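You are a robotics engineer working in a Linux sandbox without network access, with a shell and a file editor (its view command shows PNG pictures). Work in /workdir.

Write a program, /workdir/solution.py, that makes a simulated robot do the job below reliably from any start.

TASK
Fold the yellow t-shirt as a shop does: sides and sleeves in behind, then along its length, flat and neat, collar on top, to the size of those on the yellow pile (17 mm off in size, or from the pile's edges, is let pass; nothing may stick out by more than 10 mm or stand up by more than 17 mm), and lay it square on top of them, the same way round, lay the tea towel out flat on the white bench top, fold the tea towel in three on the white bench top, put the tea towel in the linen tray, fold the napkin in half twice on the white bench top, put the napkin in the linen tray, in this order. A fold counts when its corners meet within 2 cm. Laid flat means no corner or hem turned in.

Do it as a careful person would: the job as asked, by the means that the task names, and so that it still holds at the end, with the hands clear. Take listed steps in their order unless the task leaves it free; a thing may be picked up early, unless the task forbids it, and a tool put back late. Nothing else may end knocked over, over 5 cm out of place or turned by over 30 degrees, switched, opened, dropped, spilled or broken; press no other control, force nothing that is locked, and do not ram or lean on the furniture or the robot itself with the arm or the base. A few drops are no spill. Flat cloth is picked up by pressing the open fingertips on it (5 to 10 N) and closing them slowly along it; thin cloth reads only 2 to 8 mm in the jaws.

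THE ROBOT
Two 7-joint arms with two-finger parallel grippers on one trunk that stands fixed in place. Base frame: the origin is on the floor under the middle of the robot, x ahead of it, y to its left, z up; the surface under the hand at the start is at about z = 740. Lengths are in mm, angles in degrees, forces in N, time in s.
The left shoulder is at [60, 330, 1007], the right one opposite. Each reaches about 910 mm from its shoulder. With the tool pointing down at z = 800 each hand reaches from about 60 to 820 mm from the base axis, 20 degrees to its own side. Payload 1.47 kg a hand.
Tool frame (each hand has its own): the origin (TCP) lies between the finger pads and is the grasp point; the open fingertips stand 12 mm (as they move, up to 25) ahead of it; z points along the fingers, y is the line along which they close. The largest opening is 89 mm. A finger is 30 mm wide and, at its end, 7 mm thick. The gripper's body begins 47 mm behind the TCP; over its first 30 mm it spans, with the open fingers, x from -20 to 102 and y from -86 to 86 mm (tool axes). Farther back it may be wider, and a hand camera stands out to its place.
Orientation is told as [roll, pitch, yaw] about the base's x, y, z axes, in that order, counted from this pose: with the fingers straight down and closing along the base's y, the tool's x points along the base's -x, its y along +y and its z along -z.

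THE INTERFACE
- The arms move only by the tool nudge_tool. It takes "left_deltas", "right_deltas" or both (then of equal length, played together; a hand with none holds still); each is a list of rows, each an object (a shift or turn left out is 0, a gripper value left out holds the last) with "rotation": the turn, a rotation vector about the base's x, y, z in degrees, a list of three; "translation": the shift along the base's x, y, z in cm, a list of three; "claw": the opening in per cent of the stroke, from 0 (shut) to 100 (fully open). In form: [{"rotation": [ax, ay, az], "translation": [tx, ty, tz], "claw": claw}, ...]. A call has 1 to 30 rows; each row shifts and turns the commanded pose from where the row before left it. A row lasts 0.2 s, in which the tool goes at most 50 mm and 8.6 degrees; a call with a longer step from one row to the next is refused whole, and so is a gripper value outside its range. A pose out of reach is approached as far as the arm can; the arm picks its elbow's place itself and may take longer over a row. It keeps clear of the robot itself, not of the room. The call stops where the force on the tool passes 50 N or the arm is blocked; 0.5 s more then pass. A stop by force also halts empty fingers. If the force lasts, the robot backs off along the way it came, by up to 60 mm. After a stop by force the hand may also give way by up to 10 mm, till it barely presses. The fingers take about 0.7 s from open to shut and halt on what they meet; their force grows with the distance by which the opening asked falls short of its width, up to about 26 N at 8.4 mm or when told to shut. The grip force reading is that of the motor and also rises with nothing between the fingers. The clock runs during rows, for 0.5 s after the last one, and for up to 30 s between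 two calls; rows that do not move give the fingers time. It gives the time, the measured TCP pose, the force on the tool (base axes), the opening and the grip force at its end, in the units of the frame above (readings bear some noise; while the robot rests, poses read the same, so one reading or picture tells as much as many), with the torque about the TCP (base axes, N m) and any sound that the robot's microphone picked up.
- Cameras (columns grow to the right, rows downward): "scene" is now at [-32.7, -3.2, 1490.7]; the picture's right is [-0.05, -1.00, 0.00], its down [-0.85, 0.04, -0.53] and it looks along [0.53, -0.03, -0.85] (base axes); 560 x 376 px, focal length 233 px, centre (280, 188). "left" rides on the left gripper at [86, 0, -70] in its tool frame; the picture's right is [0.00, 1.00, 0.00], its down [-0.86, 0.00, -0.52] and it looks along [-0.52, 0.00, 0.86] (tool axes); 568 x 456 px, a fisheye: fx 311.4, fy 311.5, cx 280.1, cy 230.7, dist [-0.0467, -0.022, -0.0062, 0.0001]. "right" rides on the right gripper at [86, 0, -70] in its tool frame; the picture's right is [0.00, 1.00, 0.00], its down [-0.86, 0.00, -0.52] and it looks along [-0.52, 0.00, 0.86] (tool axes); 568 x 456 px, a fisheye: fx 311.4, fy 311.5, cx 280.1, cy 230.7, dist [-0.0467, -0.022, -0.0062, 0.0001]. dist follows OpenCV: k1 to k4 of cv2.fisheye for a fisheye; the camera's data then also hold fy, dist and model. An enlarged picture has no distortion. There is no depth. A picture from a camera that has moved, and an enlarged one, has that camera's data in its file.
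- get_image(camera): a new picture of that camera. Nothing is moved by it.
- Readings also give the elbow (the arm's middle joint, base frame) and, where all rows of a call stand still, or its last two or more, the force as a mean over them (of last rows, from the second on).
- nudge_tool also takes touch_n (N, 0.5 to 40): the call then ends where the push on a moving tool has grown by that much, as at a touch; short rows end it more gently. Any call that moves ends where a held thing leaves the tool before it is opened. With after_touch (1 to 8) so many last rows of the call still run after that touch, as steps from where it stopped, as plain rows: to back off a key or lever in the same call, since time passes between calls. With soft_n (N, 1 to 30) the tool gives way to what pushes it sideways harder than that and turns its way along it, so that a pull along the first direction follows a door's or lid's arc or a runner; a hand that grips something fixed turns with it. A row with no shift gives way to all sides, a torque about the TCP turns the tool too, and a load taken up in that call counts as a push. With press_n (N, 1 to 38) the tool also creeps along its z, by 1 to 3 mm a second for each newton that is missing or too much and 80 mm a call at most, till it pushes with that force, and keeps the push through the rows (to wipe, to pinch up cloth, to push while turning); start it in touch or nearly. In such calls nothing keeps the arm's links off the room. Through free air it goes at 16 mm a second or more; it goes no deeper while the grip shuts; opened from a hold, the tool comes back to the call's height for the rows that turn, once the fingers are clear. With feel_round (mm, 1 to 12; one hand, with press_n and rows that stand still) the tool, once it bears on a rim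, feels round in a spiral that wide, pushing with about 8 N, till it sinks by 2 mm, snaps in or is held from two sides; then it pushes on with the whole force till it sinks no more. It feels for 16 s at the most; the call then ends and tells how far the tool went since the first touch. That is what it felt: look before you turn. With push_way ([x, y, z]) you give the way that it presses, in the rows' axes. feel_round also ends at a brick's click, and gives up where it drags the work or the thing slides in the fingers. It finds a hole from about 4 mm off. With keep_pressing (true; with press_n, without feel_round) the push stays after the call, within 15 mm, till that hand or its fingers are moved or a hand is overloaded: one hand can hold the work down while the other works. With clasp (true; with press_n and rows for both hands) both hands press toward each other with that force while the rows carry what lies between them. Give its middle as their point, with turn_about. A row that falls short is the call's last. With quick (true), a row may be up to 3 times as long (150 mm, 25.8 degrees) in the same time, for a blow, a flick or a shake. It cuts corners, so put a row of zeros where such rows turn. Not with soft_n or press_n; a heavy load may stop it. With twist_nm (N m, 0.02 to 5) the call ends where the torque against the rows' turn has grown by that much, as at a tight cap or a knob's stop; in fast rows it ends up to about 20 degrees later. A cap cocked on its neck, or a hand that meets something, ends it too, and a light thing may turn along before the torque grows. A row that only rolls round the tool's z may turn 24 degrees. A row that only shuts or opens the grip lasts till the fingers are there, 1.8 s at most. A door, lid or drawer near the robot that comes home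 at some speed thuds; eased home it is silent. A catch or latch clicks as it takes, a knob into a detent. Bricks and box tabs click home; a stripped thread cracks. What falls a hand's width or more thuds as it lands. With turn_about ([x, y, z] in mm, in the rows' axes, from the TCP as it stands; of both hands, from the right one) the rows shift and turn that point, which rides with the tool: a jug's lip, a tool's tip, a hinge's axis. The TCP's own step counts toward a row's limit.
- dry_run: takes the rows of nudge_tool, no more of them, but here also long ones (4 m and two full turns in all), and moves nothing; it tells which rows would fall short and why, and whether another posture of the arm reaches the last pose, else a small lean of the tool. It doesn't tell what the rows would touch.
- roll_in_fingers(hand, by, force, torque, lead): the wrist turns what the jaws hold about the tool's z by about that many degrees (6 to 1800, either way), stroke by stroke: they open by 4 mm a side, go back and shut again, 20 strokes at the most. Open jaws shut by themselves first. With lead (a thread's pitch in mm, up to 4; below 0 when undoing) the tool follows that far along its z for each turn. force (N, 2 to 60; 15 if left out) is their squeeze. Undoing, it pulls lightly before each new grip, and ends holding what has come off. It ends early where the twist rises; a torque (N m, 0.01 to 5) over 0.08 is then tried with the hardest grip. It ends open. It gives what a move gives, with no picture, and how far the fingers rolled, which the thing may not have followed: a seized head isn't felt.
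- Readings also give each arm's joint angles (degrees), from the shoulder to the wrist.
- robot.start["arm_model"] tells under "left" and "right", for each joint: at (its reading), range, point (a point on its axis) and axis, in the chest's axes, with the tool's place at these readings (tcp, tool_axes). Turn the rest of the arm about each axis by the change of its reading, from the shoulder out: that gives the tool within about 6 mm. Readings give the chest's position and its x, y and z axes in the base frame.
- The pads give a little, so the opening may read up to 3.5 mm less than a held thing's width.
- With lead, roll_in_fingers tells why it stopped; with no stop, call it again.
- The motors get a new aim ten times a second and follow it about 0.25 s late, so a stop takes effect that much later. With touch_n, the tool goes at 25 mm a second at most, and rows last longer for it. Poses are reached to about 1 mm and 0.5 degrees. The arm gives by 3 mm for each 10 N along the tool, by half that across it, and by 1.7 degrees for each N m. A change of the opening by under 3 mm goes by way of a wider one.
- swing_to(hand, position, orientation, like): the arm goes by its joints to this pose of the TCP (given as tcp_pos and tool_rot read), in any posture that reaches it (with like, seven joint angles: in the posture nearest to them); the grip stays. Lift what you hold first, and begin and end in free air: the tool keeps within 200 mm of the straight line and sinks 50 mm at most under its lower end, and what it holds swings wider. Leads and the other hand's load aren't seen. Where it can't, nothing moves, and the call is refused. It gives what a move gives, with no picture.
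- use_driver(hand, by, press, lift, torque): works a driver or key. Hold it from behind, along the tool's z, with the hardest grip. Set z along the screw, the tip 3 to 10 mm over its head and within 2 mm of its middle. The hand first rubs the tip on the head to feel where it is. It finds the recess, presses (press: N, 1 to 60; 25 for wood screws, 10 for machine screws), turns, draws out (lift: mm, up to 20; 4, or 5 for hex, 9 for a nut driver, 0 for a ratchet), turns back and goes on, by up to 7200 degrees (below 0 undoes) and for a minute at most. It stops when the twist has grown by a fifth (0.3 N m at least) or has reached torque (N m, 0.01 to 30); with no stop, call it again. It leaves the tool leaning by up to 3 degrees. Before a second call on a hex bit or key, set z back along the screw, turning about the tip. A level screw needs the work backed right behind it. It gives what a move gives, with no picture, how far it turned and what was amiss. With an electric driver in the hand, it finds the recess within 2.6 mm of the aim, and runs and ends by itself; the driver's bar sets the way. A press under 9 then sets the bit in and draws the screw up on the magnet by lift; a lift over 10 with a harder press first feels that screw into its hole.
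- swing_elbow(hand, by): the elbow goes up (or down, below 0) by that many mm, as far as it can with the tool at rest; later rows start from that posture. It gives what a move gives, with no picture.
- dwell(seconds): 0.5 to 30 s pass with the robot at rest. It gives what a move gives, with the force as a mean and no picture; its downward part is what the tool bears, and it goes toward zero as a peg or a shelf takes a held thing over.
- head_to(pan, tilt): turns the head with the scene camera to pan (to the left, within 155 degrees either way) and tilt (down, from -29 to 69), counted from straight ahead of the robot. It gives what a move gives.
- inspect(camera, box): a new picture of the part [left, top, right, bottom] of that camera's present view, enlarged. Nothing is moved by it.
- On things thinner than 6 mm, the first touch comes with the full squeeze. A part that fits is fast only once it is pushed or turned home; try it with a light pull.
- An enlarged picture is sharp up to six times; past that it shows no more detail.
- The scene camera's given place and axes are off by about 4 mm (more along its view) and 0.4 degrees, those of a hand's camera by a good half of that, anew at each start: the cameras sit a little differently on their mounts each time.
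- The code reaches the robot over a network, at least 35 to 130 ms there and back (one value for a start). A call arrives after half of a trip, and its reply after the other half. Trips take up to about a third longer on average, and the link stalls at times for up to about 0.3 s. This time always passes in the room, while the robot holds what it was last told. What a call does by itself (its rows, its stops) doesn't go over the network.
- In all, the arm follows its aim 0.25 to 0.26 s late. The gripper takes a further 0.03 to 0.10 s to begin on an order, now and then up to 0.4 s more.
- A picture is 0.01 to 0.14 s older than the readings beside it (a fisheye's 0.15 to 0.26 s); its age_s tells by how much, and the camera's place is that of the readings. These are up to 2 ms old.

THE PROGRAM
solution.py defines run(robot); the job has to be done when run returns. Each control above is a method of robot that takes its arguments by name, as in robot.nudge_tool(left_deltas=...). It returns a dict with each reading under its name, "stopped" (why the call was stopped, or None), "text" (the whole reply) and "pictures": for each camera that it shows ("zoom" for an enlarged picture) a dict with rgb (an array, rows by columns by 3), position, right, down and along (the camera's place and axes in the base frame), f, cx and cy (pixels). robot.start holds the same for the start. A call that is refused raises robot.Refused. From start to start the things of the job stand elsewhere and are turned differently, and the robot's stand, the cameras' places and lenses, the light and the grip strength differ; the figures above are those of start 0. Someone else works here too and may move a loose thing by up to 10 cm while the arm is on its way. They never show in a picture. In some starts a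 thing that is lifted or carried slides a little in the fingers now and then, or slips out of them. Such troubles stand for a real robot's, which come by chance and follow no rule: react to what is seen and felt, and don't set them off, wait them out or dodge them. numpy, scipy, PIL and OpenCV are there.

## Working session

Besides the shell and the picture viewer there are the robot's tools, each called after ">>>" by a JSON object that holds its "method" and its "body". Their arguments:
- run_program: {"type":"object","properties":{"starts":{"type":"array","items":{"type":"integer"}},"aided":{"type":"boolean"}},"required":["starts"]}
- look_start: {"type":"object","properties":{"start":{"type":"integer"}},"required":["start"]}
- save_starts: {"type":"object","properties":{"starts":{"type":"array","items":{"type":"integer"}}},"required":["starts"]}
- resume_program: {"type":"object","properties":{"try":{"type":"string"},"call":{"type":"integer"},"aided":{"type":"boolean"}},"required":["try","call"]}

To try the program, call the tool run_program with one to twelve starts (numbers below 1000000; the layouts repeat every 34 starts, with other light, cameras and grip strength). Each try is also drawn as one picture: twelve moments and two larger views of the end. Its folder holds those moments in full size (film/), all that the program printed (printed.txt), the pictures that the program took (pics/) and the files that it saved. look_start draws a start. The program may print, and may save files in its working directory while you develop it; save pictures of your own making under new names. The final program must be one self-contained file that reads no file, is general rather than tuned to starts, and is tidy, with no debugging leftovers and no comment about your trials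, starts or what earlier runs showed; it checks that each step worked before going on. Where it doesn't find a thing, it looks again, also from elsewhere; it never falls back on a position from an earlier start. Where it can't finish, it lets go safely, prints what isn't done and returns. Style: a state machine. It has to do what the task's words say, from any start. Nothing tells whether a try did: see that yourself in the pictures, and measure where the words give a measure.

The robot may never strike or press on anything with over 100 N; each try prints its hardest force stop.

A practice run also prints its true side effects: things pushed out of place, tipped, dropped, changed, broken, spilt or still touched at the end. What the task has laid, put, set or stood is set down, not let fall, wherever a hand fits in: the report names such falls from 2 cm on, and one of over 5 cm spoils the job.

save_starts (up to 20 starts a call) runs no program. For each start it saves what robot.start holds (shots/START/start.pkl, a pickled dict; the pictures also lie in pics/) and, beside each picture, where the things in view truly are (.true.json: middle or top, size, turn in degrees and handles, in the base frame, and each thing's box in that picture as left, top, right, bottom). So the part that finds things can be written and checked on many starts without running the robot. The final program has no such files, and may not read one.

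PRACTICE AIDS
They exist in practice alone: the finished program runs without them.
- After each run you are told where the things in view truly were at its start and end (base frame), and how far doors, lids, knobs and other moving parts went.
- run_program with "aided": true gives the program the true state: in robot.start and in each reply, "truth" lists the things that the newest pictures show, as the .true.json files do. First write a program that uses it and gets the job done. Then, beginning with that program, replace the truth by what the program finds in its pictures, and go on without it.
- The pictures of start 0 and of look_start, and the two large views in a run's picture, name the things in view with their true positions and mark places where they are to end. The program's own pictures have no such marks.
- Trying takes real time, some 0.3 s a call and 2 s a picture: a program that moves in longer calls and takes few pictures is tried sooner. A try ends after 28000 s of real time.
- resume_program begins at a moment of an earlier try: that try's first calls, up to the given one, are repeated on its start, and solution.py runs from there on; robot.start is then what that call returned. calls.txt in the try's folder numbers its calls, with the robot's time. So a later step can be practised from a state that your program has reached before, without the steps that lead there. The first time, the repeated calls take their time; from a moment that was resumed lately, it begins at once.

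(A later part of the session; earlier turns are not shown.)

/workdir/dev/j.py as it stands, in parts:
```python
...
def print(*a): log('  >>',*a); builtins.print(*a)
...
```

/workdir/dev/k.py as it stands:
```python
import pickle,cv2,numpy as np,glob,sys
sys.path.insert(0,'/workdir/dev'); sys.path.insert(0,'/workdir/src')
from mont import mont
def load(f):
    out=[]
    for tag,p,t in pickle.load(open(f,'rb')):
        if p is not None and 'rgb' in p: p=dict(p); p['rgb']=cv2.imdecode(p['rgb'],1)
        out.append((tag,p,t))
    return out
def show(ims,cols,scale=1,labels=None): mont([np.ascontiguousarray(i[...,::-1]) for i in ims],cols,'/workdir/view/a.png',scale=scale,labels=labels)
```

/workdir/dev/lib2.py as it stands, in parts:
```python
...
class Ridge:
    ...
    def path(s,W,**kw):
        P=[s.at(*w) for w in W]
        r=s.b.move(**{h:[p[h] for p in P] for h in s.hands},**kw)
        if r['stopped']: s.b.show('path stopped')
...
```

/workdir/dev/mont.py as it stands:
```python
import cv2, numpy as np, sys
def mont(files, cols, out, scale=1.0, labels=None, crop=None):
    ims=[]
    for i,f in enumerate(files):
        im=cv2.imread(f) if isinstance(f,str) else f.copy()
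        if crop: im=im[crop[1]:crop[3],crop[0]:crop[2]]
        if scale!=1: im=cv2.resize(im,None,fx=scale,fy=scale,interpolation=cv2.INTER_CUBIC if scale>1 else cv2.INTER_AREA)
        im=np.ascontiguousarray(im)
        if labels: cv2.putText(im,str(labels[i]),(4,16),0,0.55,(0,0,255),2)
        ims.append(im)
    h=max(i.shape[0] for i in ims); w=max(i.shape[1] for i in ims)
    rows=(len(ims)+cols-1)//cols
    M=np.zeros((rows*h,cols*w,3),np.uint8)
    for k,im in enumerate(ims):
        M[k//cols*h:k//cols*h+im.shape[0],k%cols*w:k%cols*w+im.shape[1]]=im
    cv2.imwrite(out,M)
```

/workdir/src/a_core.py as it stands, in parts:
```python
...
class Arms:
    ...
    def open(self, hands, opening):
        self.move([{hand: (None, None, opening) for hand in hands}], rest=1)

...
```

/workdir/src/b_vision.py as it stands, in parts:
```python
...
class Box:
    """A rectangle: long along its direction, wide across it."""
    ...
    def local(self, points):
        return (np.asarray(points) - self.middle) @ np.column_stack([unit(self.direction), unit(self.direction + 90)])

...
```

View /workdir/view/a.png

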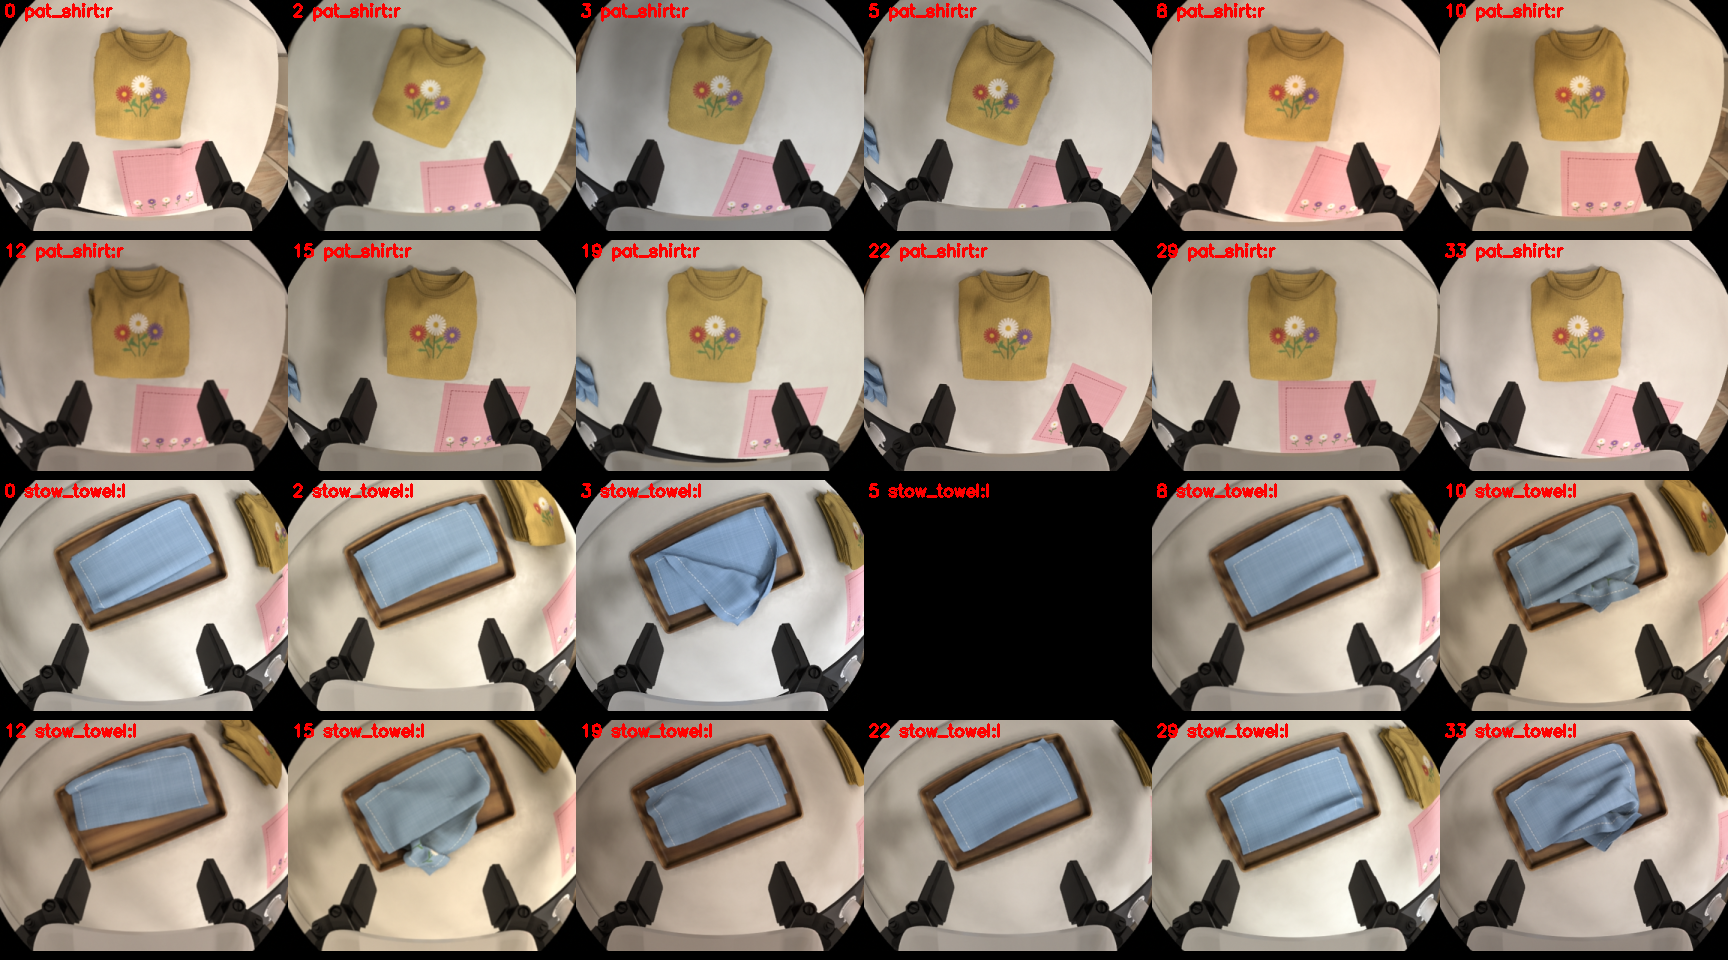

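```bash
cd /workdir; grep -a "SHORT" runs/041_start0/log.txt | cut -c1-330; grep -n "nudge" runs/041_start0/calls.txt | sed -n 1,2p | cut -c1-200; python3 - <<'EOF'
import sys; sys.path.insert(0,'/workdir/dev')
from k import *
import re,os
exec(''.join(open(f'/workdir/src/{n}.py').read() for n in('a_core','b_vision')))
rows=[]
for r,at in ((35,298),(40,298),(41,292)):
  for f in glob.glob(f'keep/r{r}/*.pkl'):
    s=os.path.basename(f)[:-4]; K=pickle.load(open(f,'rb'))
    try:
        S=pickle.load(open(f'runs/0{r}_start{s}/snap.pkl','rb')); b=Box(*[x for x in S if x[0]=='fold_towel'][0][2]['towel'][1:])
    except Exception as e: continue
    def C(tag,i): return np.array([x for x in [t for g,p,t in K if g==tag][i] if x['name']=='tea towel'][0]['own_corners'])[:,:2]
    c=b.local(C('spread_towel:sz',-1)); d=b.local(C('fold_towel:sz',0)); x=at-b.long/2
    rows.append((x-(c[0,0]+c[1,0])/2,f"r{r} {s:>2} fromnear R{x-c[0,0]:.0f} L{x-c[1,0]:.0f} fromfar R{c[3,0]-x:.0f} L{c[2,0]-x:.0f} inset R{-b.wide/2+22-c[0,1]:.0f} L{c[1,1]-b.wide/2+22:.0f} | near R{d[0,0]-c[0,0]:.0f} L{d[1,0]-c[1,0]:.0f} top R{d[3,0]-c[0,0]:.0f} L{d[2,0]-c[1,0]:.0f} dy {d[3,1]-c[3,1]:.0f}"))
for _,t in sorted(rows): print(t)
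EOF
```

```text
  SHORT [376/1809] fold_towel far as the arm can: row 1 (row 1: joint 1, 5 at its end (1 is at the shoulder); short by 21.0 mm and 1.0 degrees) right_tcp_pos: [341.7, -18.4, 892.6] right_tool_rot: [-13.0, -0.2, 87.0] right_ft_force: [0.0, 0.5, 0.7] r
29:29 44.0 s nudge_tool
31:31 45.8 s nudge_tool
r41 29 fromnear R284 L289 fromfar R151 L148 inset R23 L25 | near R13 L20 top R117 L136 dy -11
r41 33 fromnear R286 L290 fromfar R152 L144 inset R22 L24 | near R10 L13 top R155 L139 dy 6
r41 19 fromnear R287 L293 fromfar R145 L140 inset R22 L26 | near R17 L14 top R150 L115 dy 19
r41  8 fromnear R289 L292 fromfar R144 L138 inset R24 L25 | near R13 L14 top R131 L139 dy -7
r41 15 fromnear R290 L291 fromfar R146 L140 inset R20 L26 | near R16 L13 top R156 L136 dy 5
r41 22 fromnear R287 L294 fromfar R145 L140 inset R23 L23 | near R12 L18 top R151 L139 dy 4
r35 44 fromnear R291 L290 fromfar R137 L131 inset R20 L17 | near R-10 L-3 top R128 L135 dy -5
r41  2 fromnear R290 L293 fromfar R145 L133 inset R20 L22 | near R18 L17 top R155 L140 dy -4
r41 12 fromnear R290 L293 fromfar R144 L140 inset R20 L25 | near R-7 L2 top R134 L140 dy -5
r41  0 fromnear R290 L293 fromfar R149 L142 inset R22 L25 | near R-2 L-2 top R139 L117 dy 5
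r41 10 fromnear R290 L294 fromfar R146 L133 inset R23 L26 | near R20 L12 top R154 L121 dy 13
r41  3 fromnear R291 L294 fromfar R145 L132 inset R21 L25 | near R9 L13 top R112 L142 dy 8
r35 45 fromnear R292 L294 fromfar R139 L138 inset R22 L25 | near R12 L19 top R129 L138 dy -9
r35 60 fromnear R292 L295 fromfar R143 L134 inset R22 L26 | near R-9 L-2 top R129 L139 dy -1
r35 37 fromnear R292 L295 fromfar R147 L137 inset R22 L26 | near R21 L11 top R135 L135 dy -5
r35 39 fromnear R291 L299 fromfar R137 L132 inset R24 L23 | near R12 L28 top R137 L117 dy 10
r40 28 fromnear R293 L297 fromfar R142 L129 inset R23 L22 | near R-5 L4 top R130 L142 dy -5
r35 49 fromnear R294 L296 fromfar R138 L129 inset R19 L22 | near R-4 L4 top R143 L140 dy -4
r40 18 fromnear R292 L299 fromfar R137 L133 inset R21 L25 | near R-5 L2 top R139 L143 dy -2
r40 24 fromnear R293 L298 fromfar R143 L139 inset R24 L22 | near R-2 L2 top R135 L144 dy 0
r35 51 fromnear R294 L298 fromfar R143 L141 inset R22 L27 | near R-2 L-1 top R136 L144 dy -1
r35 34 fromnear R294 L299 fromfar R145 L140 inset R22 L26 | near R-9 L1 top R134 L147 dy -1
r40  7 fromnear R294 L298 fromfar R143 L139 inset R22 L24 | near R-5 L2 top R134 L146 dy -6
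r35 36 fromnear R296 L296 fromfar R143 L133 inset R20 L25 | near R-4 L15 top R138 L123 dy 0
r40 21 fromnear R296 L297 fromfar R141 L134 inset R20 L28 | near R-1 L-1 top R135 L139 dy -3
r40  0 fromnear R296 L297 fromfar R143 L135 inset R20 L26 | near R-0 L-1 top R140 L141 dy -4
r40 13 fromnear R294 L300 fromfar R142 L139 inset R24 L22 | near R-8 L3 top R134 L146 dy -3
r35 42 fromnear R298 L296 fromfar R138 L135 inset R23 L27 | near R0 L11 top R136 L122 dy 0
r35 46 fromnear R295 L300 fromfar R139 L137 inset R23 L24 | near R-7 L2 top R140 L143 dy -3
r40 31 fromnear R296 L299 fromfar R144 L128 inset R23 L21 | near R-4 L2 top R137 L142 dy -6
r40  4 fromnear R296 L299 fromfar R141 L138 inset R21 L26 | near R-3 L3 top R134 L145 dy -6
r40  1 fromnear R294 L302 fromfar R138 L127 inset R20 L29 | near R-5 L20 top R132 L127 dy 1
r35 63 fromnear R297 L301 fromfar R138 L127 inset R20 L25 | near R-3 L16 top R135 L122 dy 2
r40  9 fromnear R297 L302 fromfar R143 L135 inset R20 L26 | near R-5 L19 top R141 L127 dy 1
r40  6 fromnear R300 L301 fromfar R135 L140 inset R21 L29 | near R2 L3 top R141 L147 dy -6
```

```bash
cd /workdir; python3 - <<'EOF'
import sys; sys.path.insert(0,'/workdir/dev')
from k import *
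ims=[];labs=[]
def add(r,s,tag,i):
    m=[p for t,p,_ in load(f'keep/r{r}/{s}.pkl') if t==tag]; im=m[i]['rgb']; h,w=im.shape[:2]; k=min(440/w,360/h); im=cv2.resize(im,None,fx=k,fy=k,interpolation=cv2.INTER_AREA)
    c=np.zeros((360,440,3),np.uint8); c[:im.shape[0],:im.shape[1]]=im[:360,:440]; ims.append(c); labs.append(f'{r}/{s} {tag} {i}')
for r,s in ((41,12),(40,9)): add(r,s,'tuck_left:sz',-1); add(r,s,'tuck_right:sz',-1)
for i in range(2): add(41,5,'spread_towel:sz',i+1)
add(41,3,'spread_towel:sz',2); add(41,3,'fold_towel:sz',0)
add(41,2,'fold_towel:sz',0); add(41,29,'fold_towel:sz',0); add(41,22,'tuck_left:sz',-1); add(41,22,'tuck_right:sz',-1)
show(ims,4,0.85,labs)
EOF
```

```text
(no output)
```

View /workdir/view/a.png

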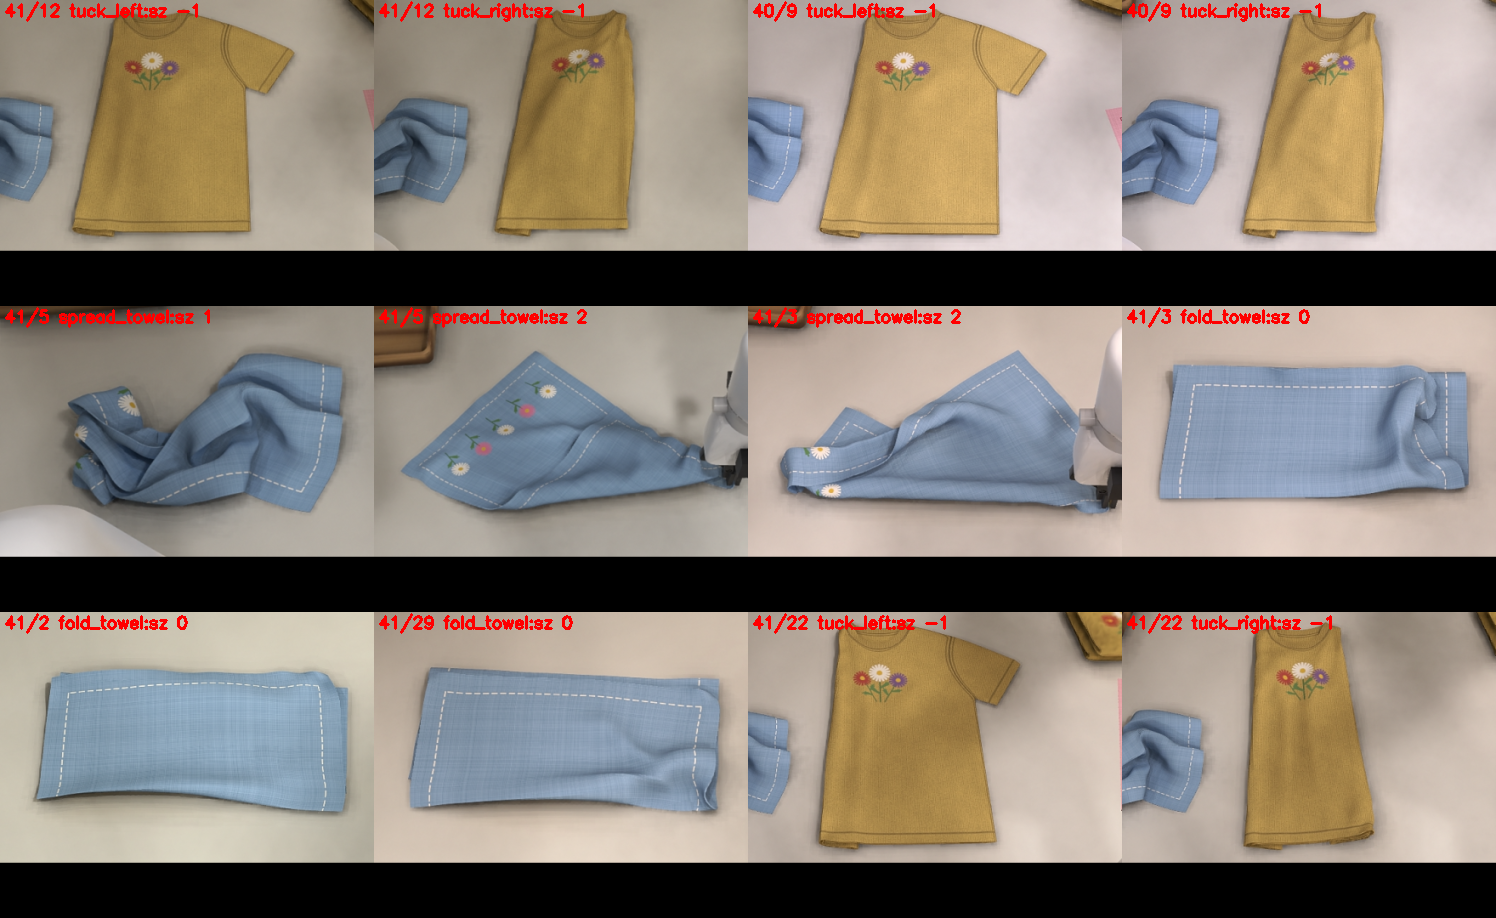

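```bash
cd /workdir; wc -l src/*.py dev/*.py; cat dev/b.sh; cat dev/var.py; cat src/a_core.py
```

```text
   196 src/a_core.py
   299 src/b_vision.py
   128 src/c_cloth.py
   218 src/d_shirt.py
   157 src/e_linen.py
   123 src/f_napkin.py
   277 src/g_job.py
    24 dev/e1.py
    35 dev/e10.py
    43 dev/e11.py
    36 dev/e12.py
    33 dev/e13.py
   110 dev/e14.py
    96 dev/e15.py
    26 dev/e16.py
    22 dev/e17.py
    25 dev/e18.py
    34 dev/e2.py
    26 dev/e3.py
    28 dev/e4.py
    33 dev/e5.py
   102 dev/e6.py
    58 dev/e7.py
    86 dev/e8.py
    39 dev/e9.py
    32 dev/hook.py
   126 dev/j.py
    10 dev/k.py
    32 dev/kin.py
    20 dev/lay.py
   213 dev/lib0.py
    29 dev/lib1.py
    41 dev/lib2.py
    40 dev/lib3.py
    37 dev/mock.py
    16 dev/mont.py
    52 dev/n1.py
    12 dev/names.py
    26 dev/nb.py
   146 dev/old_d_shirt_tow.py
    16 dev/prof.py
    35 dev/s1.py
    29 dev/s2.py
    35 dev/s3.py
    46 dev/s4.py
    38 dev/s5.py
    18 dev/t1.py
    15 dev/t10.py
    13 dev/t11.py
    14 dev/t12.py
    14 dev/t13.py
     9 dev/t14.py
    21 dev/t2.py
    13 dev/t3.py
    14 dev/t4.py
    19 dev/t5.py
    11 dev/t6.py
    20 dev/t7.py
    10 dev/t8.py
    35 dev/t9.py
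     1 dev/tab.py
    13 dev/v.py
     5 dev/var.py
    35 dev/vw.py
    18 dev/w.py
    14 dev/z1.py
  3597 total
#!/bin/bash
cd /workdir; dev/mk.sh src/a_core.py src/b_vision.py src/c_cloth.py src/d_shirt.py src/e_linen.py src/f_napkin.py "$@" && python3 dev/names.py; date
MODE='full'
S=[dict(),dict(SIDE_FOLD=80,SIDE_TAPER={1:3.9,-1:3.0}),dict(SIDE_FOLD=80.5)]
P=[dict(PAT_DEEP=8,WAD=7.5),dict(PAT_DEEP=14),dict(PAT_DEEP=20,WAD=7.5),dict(PAT_DEEP=14)]
N=[dict(RUB_SPEED=v) for v in (60,60,28,130,130,28,60,28,130,60,130,28)]
VARIANTS={L:{**S[i%3],**P[i%4],**N[i]} for i,L in enumerate([0,2,3,5,8,10,12,15,19,22,29,33])}
"""Fold the t-shirt onto its pile, then fold the tea towel and the napkin into the linen tray.

Lengths are in mm and angles in degrees, in the base frame; heights count from the bench top.
A cloth is folded by pinching up a ridge along the fold line, lifting it and laying it over.
"""
import math
from collections import namedtuple

import cv2
import numpy as np
from scipy.optimize import least_squares
from scipy.spatial.transform import Rotation

HANDS = ("left", "right")
SIDE = {"left": 1, "right": -1}
SHOULDER = {hand: np.array([60.0, 330.0 * SIDE[hand], 1007.0]) for hand in HANDS}
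WRIST_REACH = 628.0
STROKE = 89.0
BENCH_Z = 740.0
HELD = 0.6                                  # the jaws read more than this with cloth in them
STILL = {"translation": [0, 0, 0]}


class Failed(Exception):
    """A step did not work; the text tells what is amiss."""


class Halted(Exception):
    """The robot takes no more orders."""


# ---------------------------------------------------------------- geometry

def unit(degrees):
    return np.array([math.cos(math.radians(degrees)), math.sin(math.radians(degrees))])


def bearing(vector):
    return math.degrees(math.atan2(vector[1], vector[0]))


def length(vector):
    return float(np.linalg.norm(vector))


def nearest(angle, to=0.0, period=360.0):
    """The angle, shifted by whole periods to lie nearest to another."""
    return to + (angle - to + period / 2) % period - period / 2


def orient(heading, tilt=0.0, roll=0.0):
    """Tool axes. The heading is the camera's side; the fingers close square to it.

    A tilt points the fingers toward the heading, a roll to its left.
    """
    return Rotation.from_euler("yxz", [-tilt, roll, heading], degrees=True).as_matrix() @ np.diag([1.0, -1.0, -1.0])


def tip_ahead(opening):
    return float(np.interp(opening, [0, 20, 35, 53, 70, 89], [25, 24.8, 23.8, 21.5, 17.8, 12]))


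def wrist_distance(hand, position, axes):
    flange = position - axes[:, 2] * 247
    aside = SHOULDER[hand] - flange
    aside -= axes[:, 2] * (aside @ axes[:, 2])
    return length(flange + aside / length(aside) * 76 - SHOULDER[hand])


def within_reach(hand, xy, axes, place):
    """The pose place(axes), with the fingers leaning away from the shoulder as far as the reach needs."""
    hinge = np.r_[unit(bearing(np.asarray(xy) - SHOULDER[hand][:2]) - 90), 0]
    for lean in range(0, 58, 2):
        leaning = Rotation.from_rotvec(hinge * lean, degrees=True).as_matrix() @ axes
        position = place(leaning)
        if wrist_distance(hand, position, leaning) <= WRIST_REACH:
            break
    return position, leaning


def pose(hand, xy, height, heading, tilt=0.0, roll=0.0, opening=3.0):
    """The pose with the fingertips over xy and their lowest corner at that height."""
    def place(axes):
        corner = 15 * abs(axes[2, 0]) + (opening / 2 + 7) * abs(axes[2, 1])
        return np.array([xy[0], xy[1], BENCH_Z + height + corner]) - axes[:, 2] * tip_ahead(opening)
    return within_reach(hand, xy, orient(heading, tilt, roll), place)


def viewpoint(hand, xy, height, heading, distance):
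    """The pose from which the hand's camera sees a point clear of the fingers."""
    sight = np.array([-math.sin(math.radians(18)), 0, math.cos(math.radians(18))])
    def place(axes):
        return np.array([xy[0], xy[1], BENCH_Z + height]) - axes @ (sight * distance + [86, 0, -70])
    return within_reach(hand, xy, orient(heading, 18), place)


def roll_pitch_yaw(axes):
    return Rotation.from_matrix(axes @ orient(180)).as_euler("xyz", degrees=True)


# ---------------------------------------------------------------- arms

class Arms:
    """Moves the two arms and keeps their latest readings."""

    def __init__(self, robot):
        self.robot = robot
        self.readings = dict(robot.start)

    def call(self, name, **arguments):
        reply = getattr(self.robot, name)(**arguments)
        self.readings.update(reply)
        if "cannot go on" in (reply.get("stopped") or ""):
            raise Halted(reply["stopped"])
        return reply

    def position(self, hand):
        return np.array(self.readings[hand + "_tcp_pos"], float)

    def axes(self, hand):
        return Rotation.from_euler("xyz", self.readings[hand + "_tool_rot"], degrees=True).as_matrix() @ orient(180)

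    def opening(self, hand):
        return self.readings[hand + "_gripper_width"]

    def tip(self, hand):
        return self.position(hand) + self.axes(hand)[:, 2] * tip_ahead(self.opening(hand))

    def play(self, rows, **options):
        """Plays each hand's rows; returns why they were stopped, or None."""
        for first in range(0, len(next(iter(rows.values()))), 30):
            part = {hand + "_deltas": own[first:first + 30] for hand, own in rows.items()}
            stopped = self.call("nudge_tool", **part, **options)["stopped"]
            if stopped:
                return stopped
        return None

    def move(self, steps, speed=200, turn=40, rest=0, **options):
        """Goes through steps, each {hand: (position, axes[, opening])}; None keeps a value."""
        now = {hand: (self.position(hand), self.axes(hand)) for hand in steps[0]}
        rows = {hand: [] for hand in now}
        for step in steps:
            legs, count = {}, 1
            for hand, goal in step.items():
                position, axes, opening = (tuple(goal) + (None, None))[:3]
                position = now[hand][0] if position is None else np.asarray(position, float)
                axes = now[hand][1] if axes is None else axes
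                shift = position - now[hand][0]
                spin = Rotation.from_matrix(axes @ now[hand][1].T).as_rotvec(degrees=True)
                count = max(count, math.ceil(length(shift) / speed / 0.2), math.ceil(length(spin) / turn / 0.2))
                legs[hand], now[hand] = (shift, spin, opening), (position, axes)
            for hand, (shift, spin, opening) in legs.items():
                row = {"translation": (shift / count / 10).tolist(), "rotation": (spin / count).tolist()}
                if opening is not None:
                    row["claw"] = claw(opening)
                rows[hand] += [row] * count
        return self.play({hand: own + [STILL] * rest for hand, own in rows.items()}, **options)

    def shift(self, hands, *offsets, **options):
        """Goes through offsets from the present positions; their y counts outward on each side."""
        return self.move([{hand: (self.position(hand) + np.multiply(offset, [1, SIDE[hand], 1]),) for hand in hands}
                          for offset in offsets], **options)

    def open(self, hands, opening):
        self.move([{hand: (None, None, opening) for hand in hands}], rest=1)

    def swing(self, hand, goal):
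        """Goes through free air to a pose, with the elbow up."""
        position, axes = goal[:2]
        angles = roll_pitch_yaw(axes)
        wrist = bearing(position - axes[:, 2] * 150 - SHOULDER[hand])
        like = [-SIDE[hand] * wrist, 20, 0, 100, 0, 60, (SIDE[hand] * (angles[2] - wrist)) % 360 - 180]
        for _ in range(3):
            try:
                self.call("swing_to", hand=hand, position=np.asarray(position, float).tolist(), orientation=angles.tolist(),
                          like=[float(angle) for angle in like])
            except self.robot.Refused:
                self.move([{hand: (np.maximum((self.position(hand) + position) / 2, [330, -900, BENCH_Z + 200]),)}])
                continue
            if length(self.position(hand) - position) < 30:
                return
            self.shift([hand], (0, 0, 80))
        raise Failed(f"the {hand} hand cannot get to where it is needed")

    def stow(self, hands=None):
        """Takes the hands out of the scene camera's way, the one farther out on its own side first."""
        for hand in hands or sorted(HANDS, key=lambda hand: -SIDE[hand] * self.position(hand)[1]):
            goal = np.array([470.0, 500.0 * SIDE[hand], 1030.0])
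            if length(self.position(hand) - goal) > 10:
                self.swing(hand, (goal, orient(0)))


def claw(opening):
    return float(np.clip(opening / STROKE * 100, 0, 100))
```

```bash
cd /workdir; ls src; cat src/e_*.py
```

```text
a_core.py
b_vision.py
c_cloth.py
d_shirt.py
e_linen.py
f_napkin.py
g_job.py
# ---------------------------------------------------------------- the tea towel

TOWEL_LONG, TOWEL_WIDE = 435.0, 290.0
CORNER_IN = 18.0
APEX_IN, APEX_OPENING = 14.0, 50.0
SPREAD_ROLL, SPREAD_HEIGHT, SPREAD_OPENING = -12.0, 22.0, 40.0
THIRD_AT = 292.0            # from the towel's near end to the ridge that is laid on that end
THIRD_INSET = 22.0
THIRD_OPENING = 60.0
THIRD_APEX, THIRD_SLOPE = 90.0, 0.95        # the ridge comes down on a slope, which leaves no slack in the layers
THIRD_SHORT, THIRD_ROLL = 16.0, 26.0
EDGE_IN, EDGE_OPENING, EDGE_DROP, EDGE_CREEP = 8.0, 50.0, 3.5, 20.0
WAD = 11.5                  # jaws that read more than this hold a wad and leave the other layers loose
TRAY_RIM = 30.0


def towel_lane(napkin, tray, pile):
    """The y along which the towel is laid out, clear of the other things."""
    return max(min(max(60.0, napkin.extreme(90)[1] + 265), tray.corners()[:, 1].min() - 215), pile.corners()[:, 1].max() + 195)


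def pull_apart(arms, heap, lane):
    """Stretches the towel between two opposite corners and lays it down as a triangle.

    The right hand keeps its corner.
    """
    near, far = heap.extreme(-135) + unit(42) * CORNER_IN, heap.extreme(60) - unit(45) * 41
    if not (pinch(arms, {"right": (near, -45, 0)}, 56) and pinch(arms, {"left": (far, -45, 0)}, 60, clear=14)):
        raise Failed("a corner of the tea towel was not caught")
    arms.move([{"right": pose("right", near + [17, -62], 135, -45), "left": pose("left", far + [10, -48], 135, -45)}])
    ridge, middle = Ridge(arms, left=(195, 0, 0), right=(-195, 0, 0)), np.array([450.0, lane + 15])
    ridge.carry([(middle, 0, 315)])
    ridge.tauten(middle, 0, 315, 70, 2.0)
    ridge.sweep(middle, 0, [(170, 285), (90, 195), (-60, 45), (-110, 5)], speed=150)
    if not ridge.held():
        raise Failed("the tea towel has slipped")
    arms.open(["left"], 45)
    arms.shift(["left"], (0, 0, 130))
    arms.stow(["left"])


def hang_and_lay(arms, triangle, start):
    """Takes the corner next to the held one, lets the towel hang from both and lays it out from the start on."""
    held, apex = arms.tip("right")[:2], triangle.extreme(-20)
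    direction = bearing(apex - held) - 90
    spot = apex + unit(direction - 135) * APEX_IN
    if not (0.7 < length(spot - held) / TOWEL_WIDE < 1.05 and pinch(arms, {"left": (spot, direction - 45, 0)}, APEX_OPENING)):
        raise Failed("the tea towel's second corner was not caught")
    half, middle = min(length(spot - held), TOWEL_WIDE - 40) / 2, (spot + held) / 2
    ridge = Ridge(arms, left=(half, -45, 0), right=(-half, 45, 0))
    ridge.carry([(middle, direction, 120), ((middle + start) / 2 + [40, 0], direction / 2, 330), (start, 0, TOWEL_LONG + 50)])
    ridge.tauten(start, 0, TOWEL_LONG + 50, 30, 1.5)
    end = TOWEL_LONG + 45
    ridge.sweep(start, 0, [(70, TOWEL_LONG - 25), (110, TOWEL_LONG - 45), (end - 220, 230), (end - 70, 70, SPREAD_ROLL / 2),
                           (end, SPREAD_HEIGHT, SPREAD_ROLL)], speed=160)
    arms.open(HANDS, SPREAD_OPENING)
    arms.shift(HANDS, (0, 0, 20), (0, 15, 100), speed=130)


def flat_box(outline, long, wide):
    """The box of a cloth of that size that lies flat, or None."""
    box = outline.sides(outline.box())
    fits = box.measures((long - 20, long + 20), (wide - 20, wide + 20))
    return box if fits and outline.outside(box.corners()).max() < 20 else None


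def fold_in_three(arms, box, guard):
    """Pinches up the line at two thirds and lays it on the near end, so that the thirds lie in a Z."""
    toward, end = box.direction + 180, box.at(THIRD_SHORT - box.long / 2)
    middle, grip = box.at(THIRD_AT - box.long / 2), box.wide / 2 - THIRD_INSET
    ridge = Ridge(arms, left=(-grip, -90, 0), right=(grip, 90, 0))
    held = ridge.pinch(middle, toward, THIRD_OPENING, help_up=25, guard=guard)
    if held:
        descent = THIRD_SLOPE * (THIRD_APEX - 6)
        ridge.sweep(end, toward, [(35 - THIRD_AT, 50), (-descent - 75, 0.75 * THIRD_APEX), (-descent, THIRD_APEX, THIRD_ROLL / 2),
                                  (0, 6, THIRD_ROLL)], speed=130)
        ridge.release(end, toward, 5, THIRD_ROLL)
    else:
        ridge.abandon(middle, toward, 4)
    withdraw(arms, apart=0)


def find_tray(eyes, guess=None):
    """The box of the tray's rim, directed across it and away from the left shoulder, or as the guess is."""
    if guess is None:
        eyes.arms.stow()
        places = [outline.middle for outline in eyes.take().outlines("wood", TRAY_RIM) if outline.middle[1] > 200][:2]
    else:
        places = [guess.middle]
    for xy in places + [np.array([700.0, 540.0]), np.array([700.0, 200.0])]:
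        for _ in range(3):
            picture = eyes.from_above("left", xy, TRAY_RIM, 400)
            parts = [part for part in picture.outlines("wood", TRAY_RIM - 1, 600) if length(part.middle - xy) < 210]
            if not parts:
                break
            box = Outline(cv2.convexHull(np.concatenate([part.points for part in parts]))[:, 0]).box()
            box = box if box.long < box.wide else box.turned(1)
            if length(box.middle - xy) < 40 and box.measures((170, 250), (300, 400)):
                near = bearing(box.middle - SHOULDER["left"][:2]) if guess is None else guess.direction
                return box.moved(box.middle, nearest(box.direction, near, 180))
            xy = box.middle
    raise Failed("the linen tray is not in sight")


def tray_route(home, parked):
    """Boxes that lead the tray away from the walls, turn it and bring it across the bench."""
    pivot = np.array([parked.middle[0], np.clip(home.middle[1] - 60, parked.middle[1] + 330, parked.middle[1] + 420)])
    turns = np.linspace(home.direction, parked.direction, math.ceil(abs(home.direction - parked.direction) / 12) + 1)
    return [home] + [home.moved(pivot, direction) for direction in turns] + [parked]


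def slide_tray(arms, route):
    """Takes the tray by its near side, at a place where no cloth lies on the rim, and slides it along a route."""
    home = max(route, key=lambda box: box.middle[1])
    best = np.clip(home.local(SHOULDER["left"][:2])[1] / 4, -110, 110) * (length(home.at(-home.long / 2) - SHOULDER["left"][:2]) > 660)
    turn = 90 if home.direction < 15 else -90

    def at(box, height):
        return {"left": pose("left", box.at(3 - box.long / 2, aside), height, box.direction + turn)}

    for aside in (best, 125, -125):
        arms.swing("left", at(route[0], 110)["left"])
        arms.move([{"left": (*at(route[0], TRAY_RIM + 14)["left"], 26)}], rest=3)
        held = False
        if arms.move([at(route[0], 13)], touch_n=5) is None:
            arms.play({"left": [{"claw": 0}]})
            held = arms.opening("left") > 2
            if held:
                arms.move([at(box, 13) for box in route[1:]], speed=110, turn=25, rest=1)
            arms.open(["left"], 22)
        arms.shift(["left"], (0, 0, 100))
        if held:
            return


def carry_towel(arms, box, tray, guard):
    """Takes the folded towel by its far fold, which holds all layers, and lays it in the tray."""
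    spot, hang = box.at(box.long / 2 - EDGE_IN), box.long - EDGE_IN - EDGE_OPENING / 2
    grip = box.wide / 2 - THIRD_INSET - 3
    ridge = Ridge(arms, left=(grip, 90, 0), right=(-grip, -90, 0))
    manner = dict(thickness=2, clear=10, pace=4.5, drop=EDGE_DROP, enough=3.0)
    held = ridge.pinch(spot, box.direction, EDGE_OPENING, creep=EDGE_CREEP, guard=guard, **manner)
    wadded = {hand: own for hand, own in ridge.hands.items() if arms.opening(hand) > WAD}
    if held and wadded:
        arms.open(wadded, 32)
        arms.shift(wadded, (0, 0, 45))
        held = Ridge(arms, **wadded).pinch(spot - unit(box.direction) * EDGE_CREEP, box.direction, EDGE_OPENING + 6, **manner)
    if held:
        end = tray.at(hang + 20 - box.long / 2)
        ridge.sweep(spot, box.direction, [(-10 - EDGE_CREEP, 50), (-40 - EDGE_CREEP, hang + 45)], speed=130)
        ridge.lay(end, tray.direction, hang, 11, 0, floor=10, drag=20, speed=100)
        ridge.release(end, tray.direction, 10, 0)
    else:
        ridge.abandon(spot, box.direction, 5)
    withdraw(arms)
```

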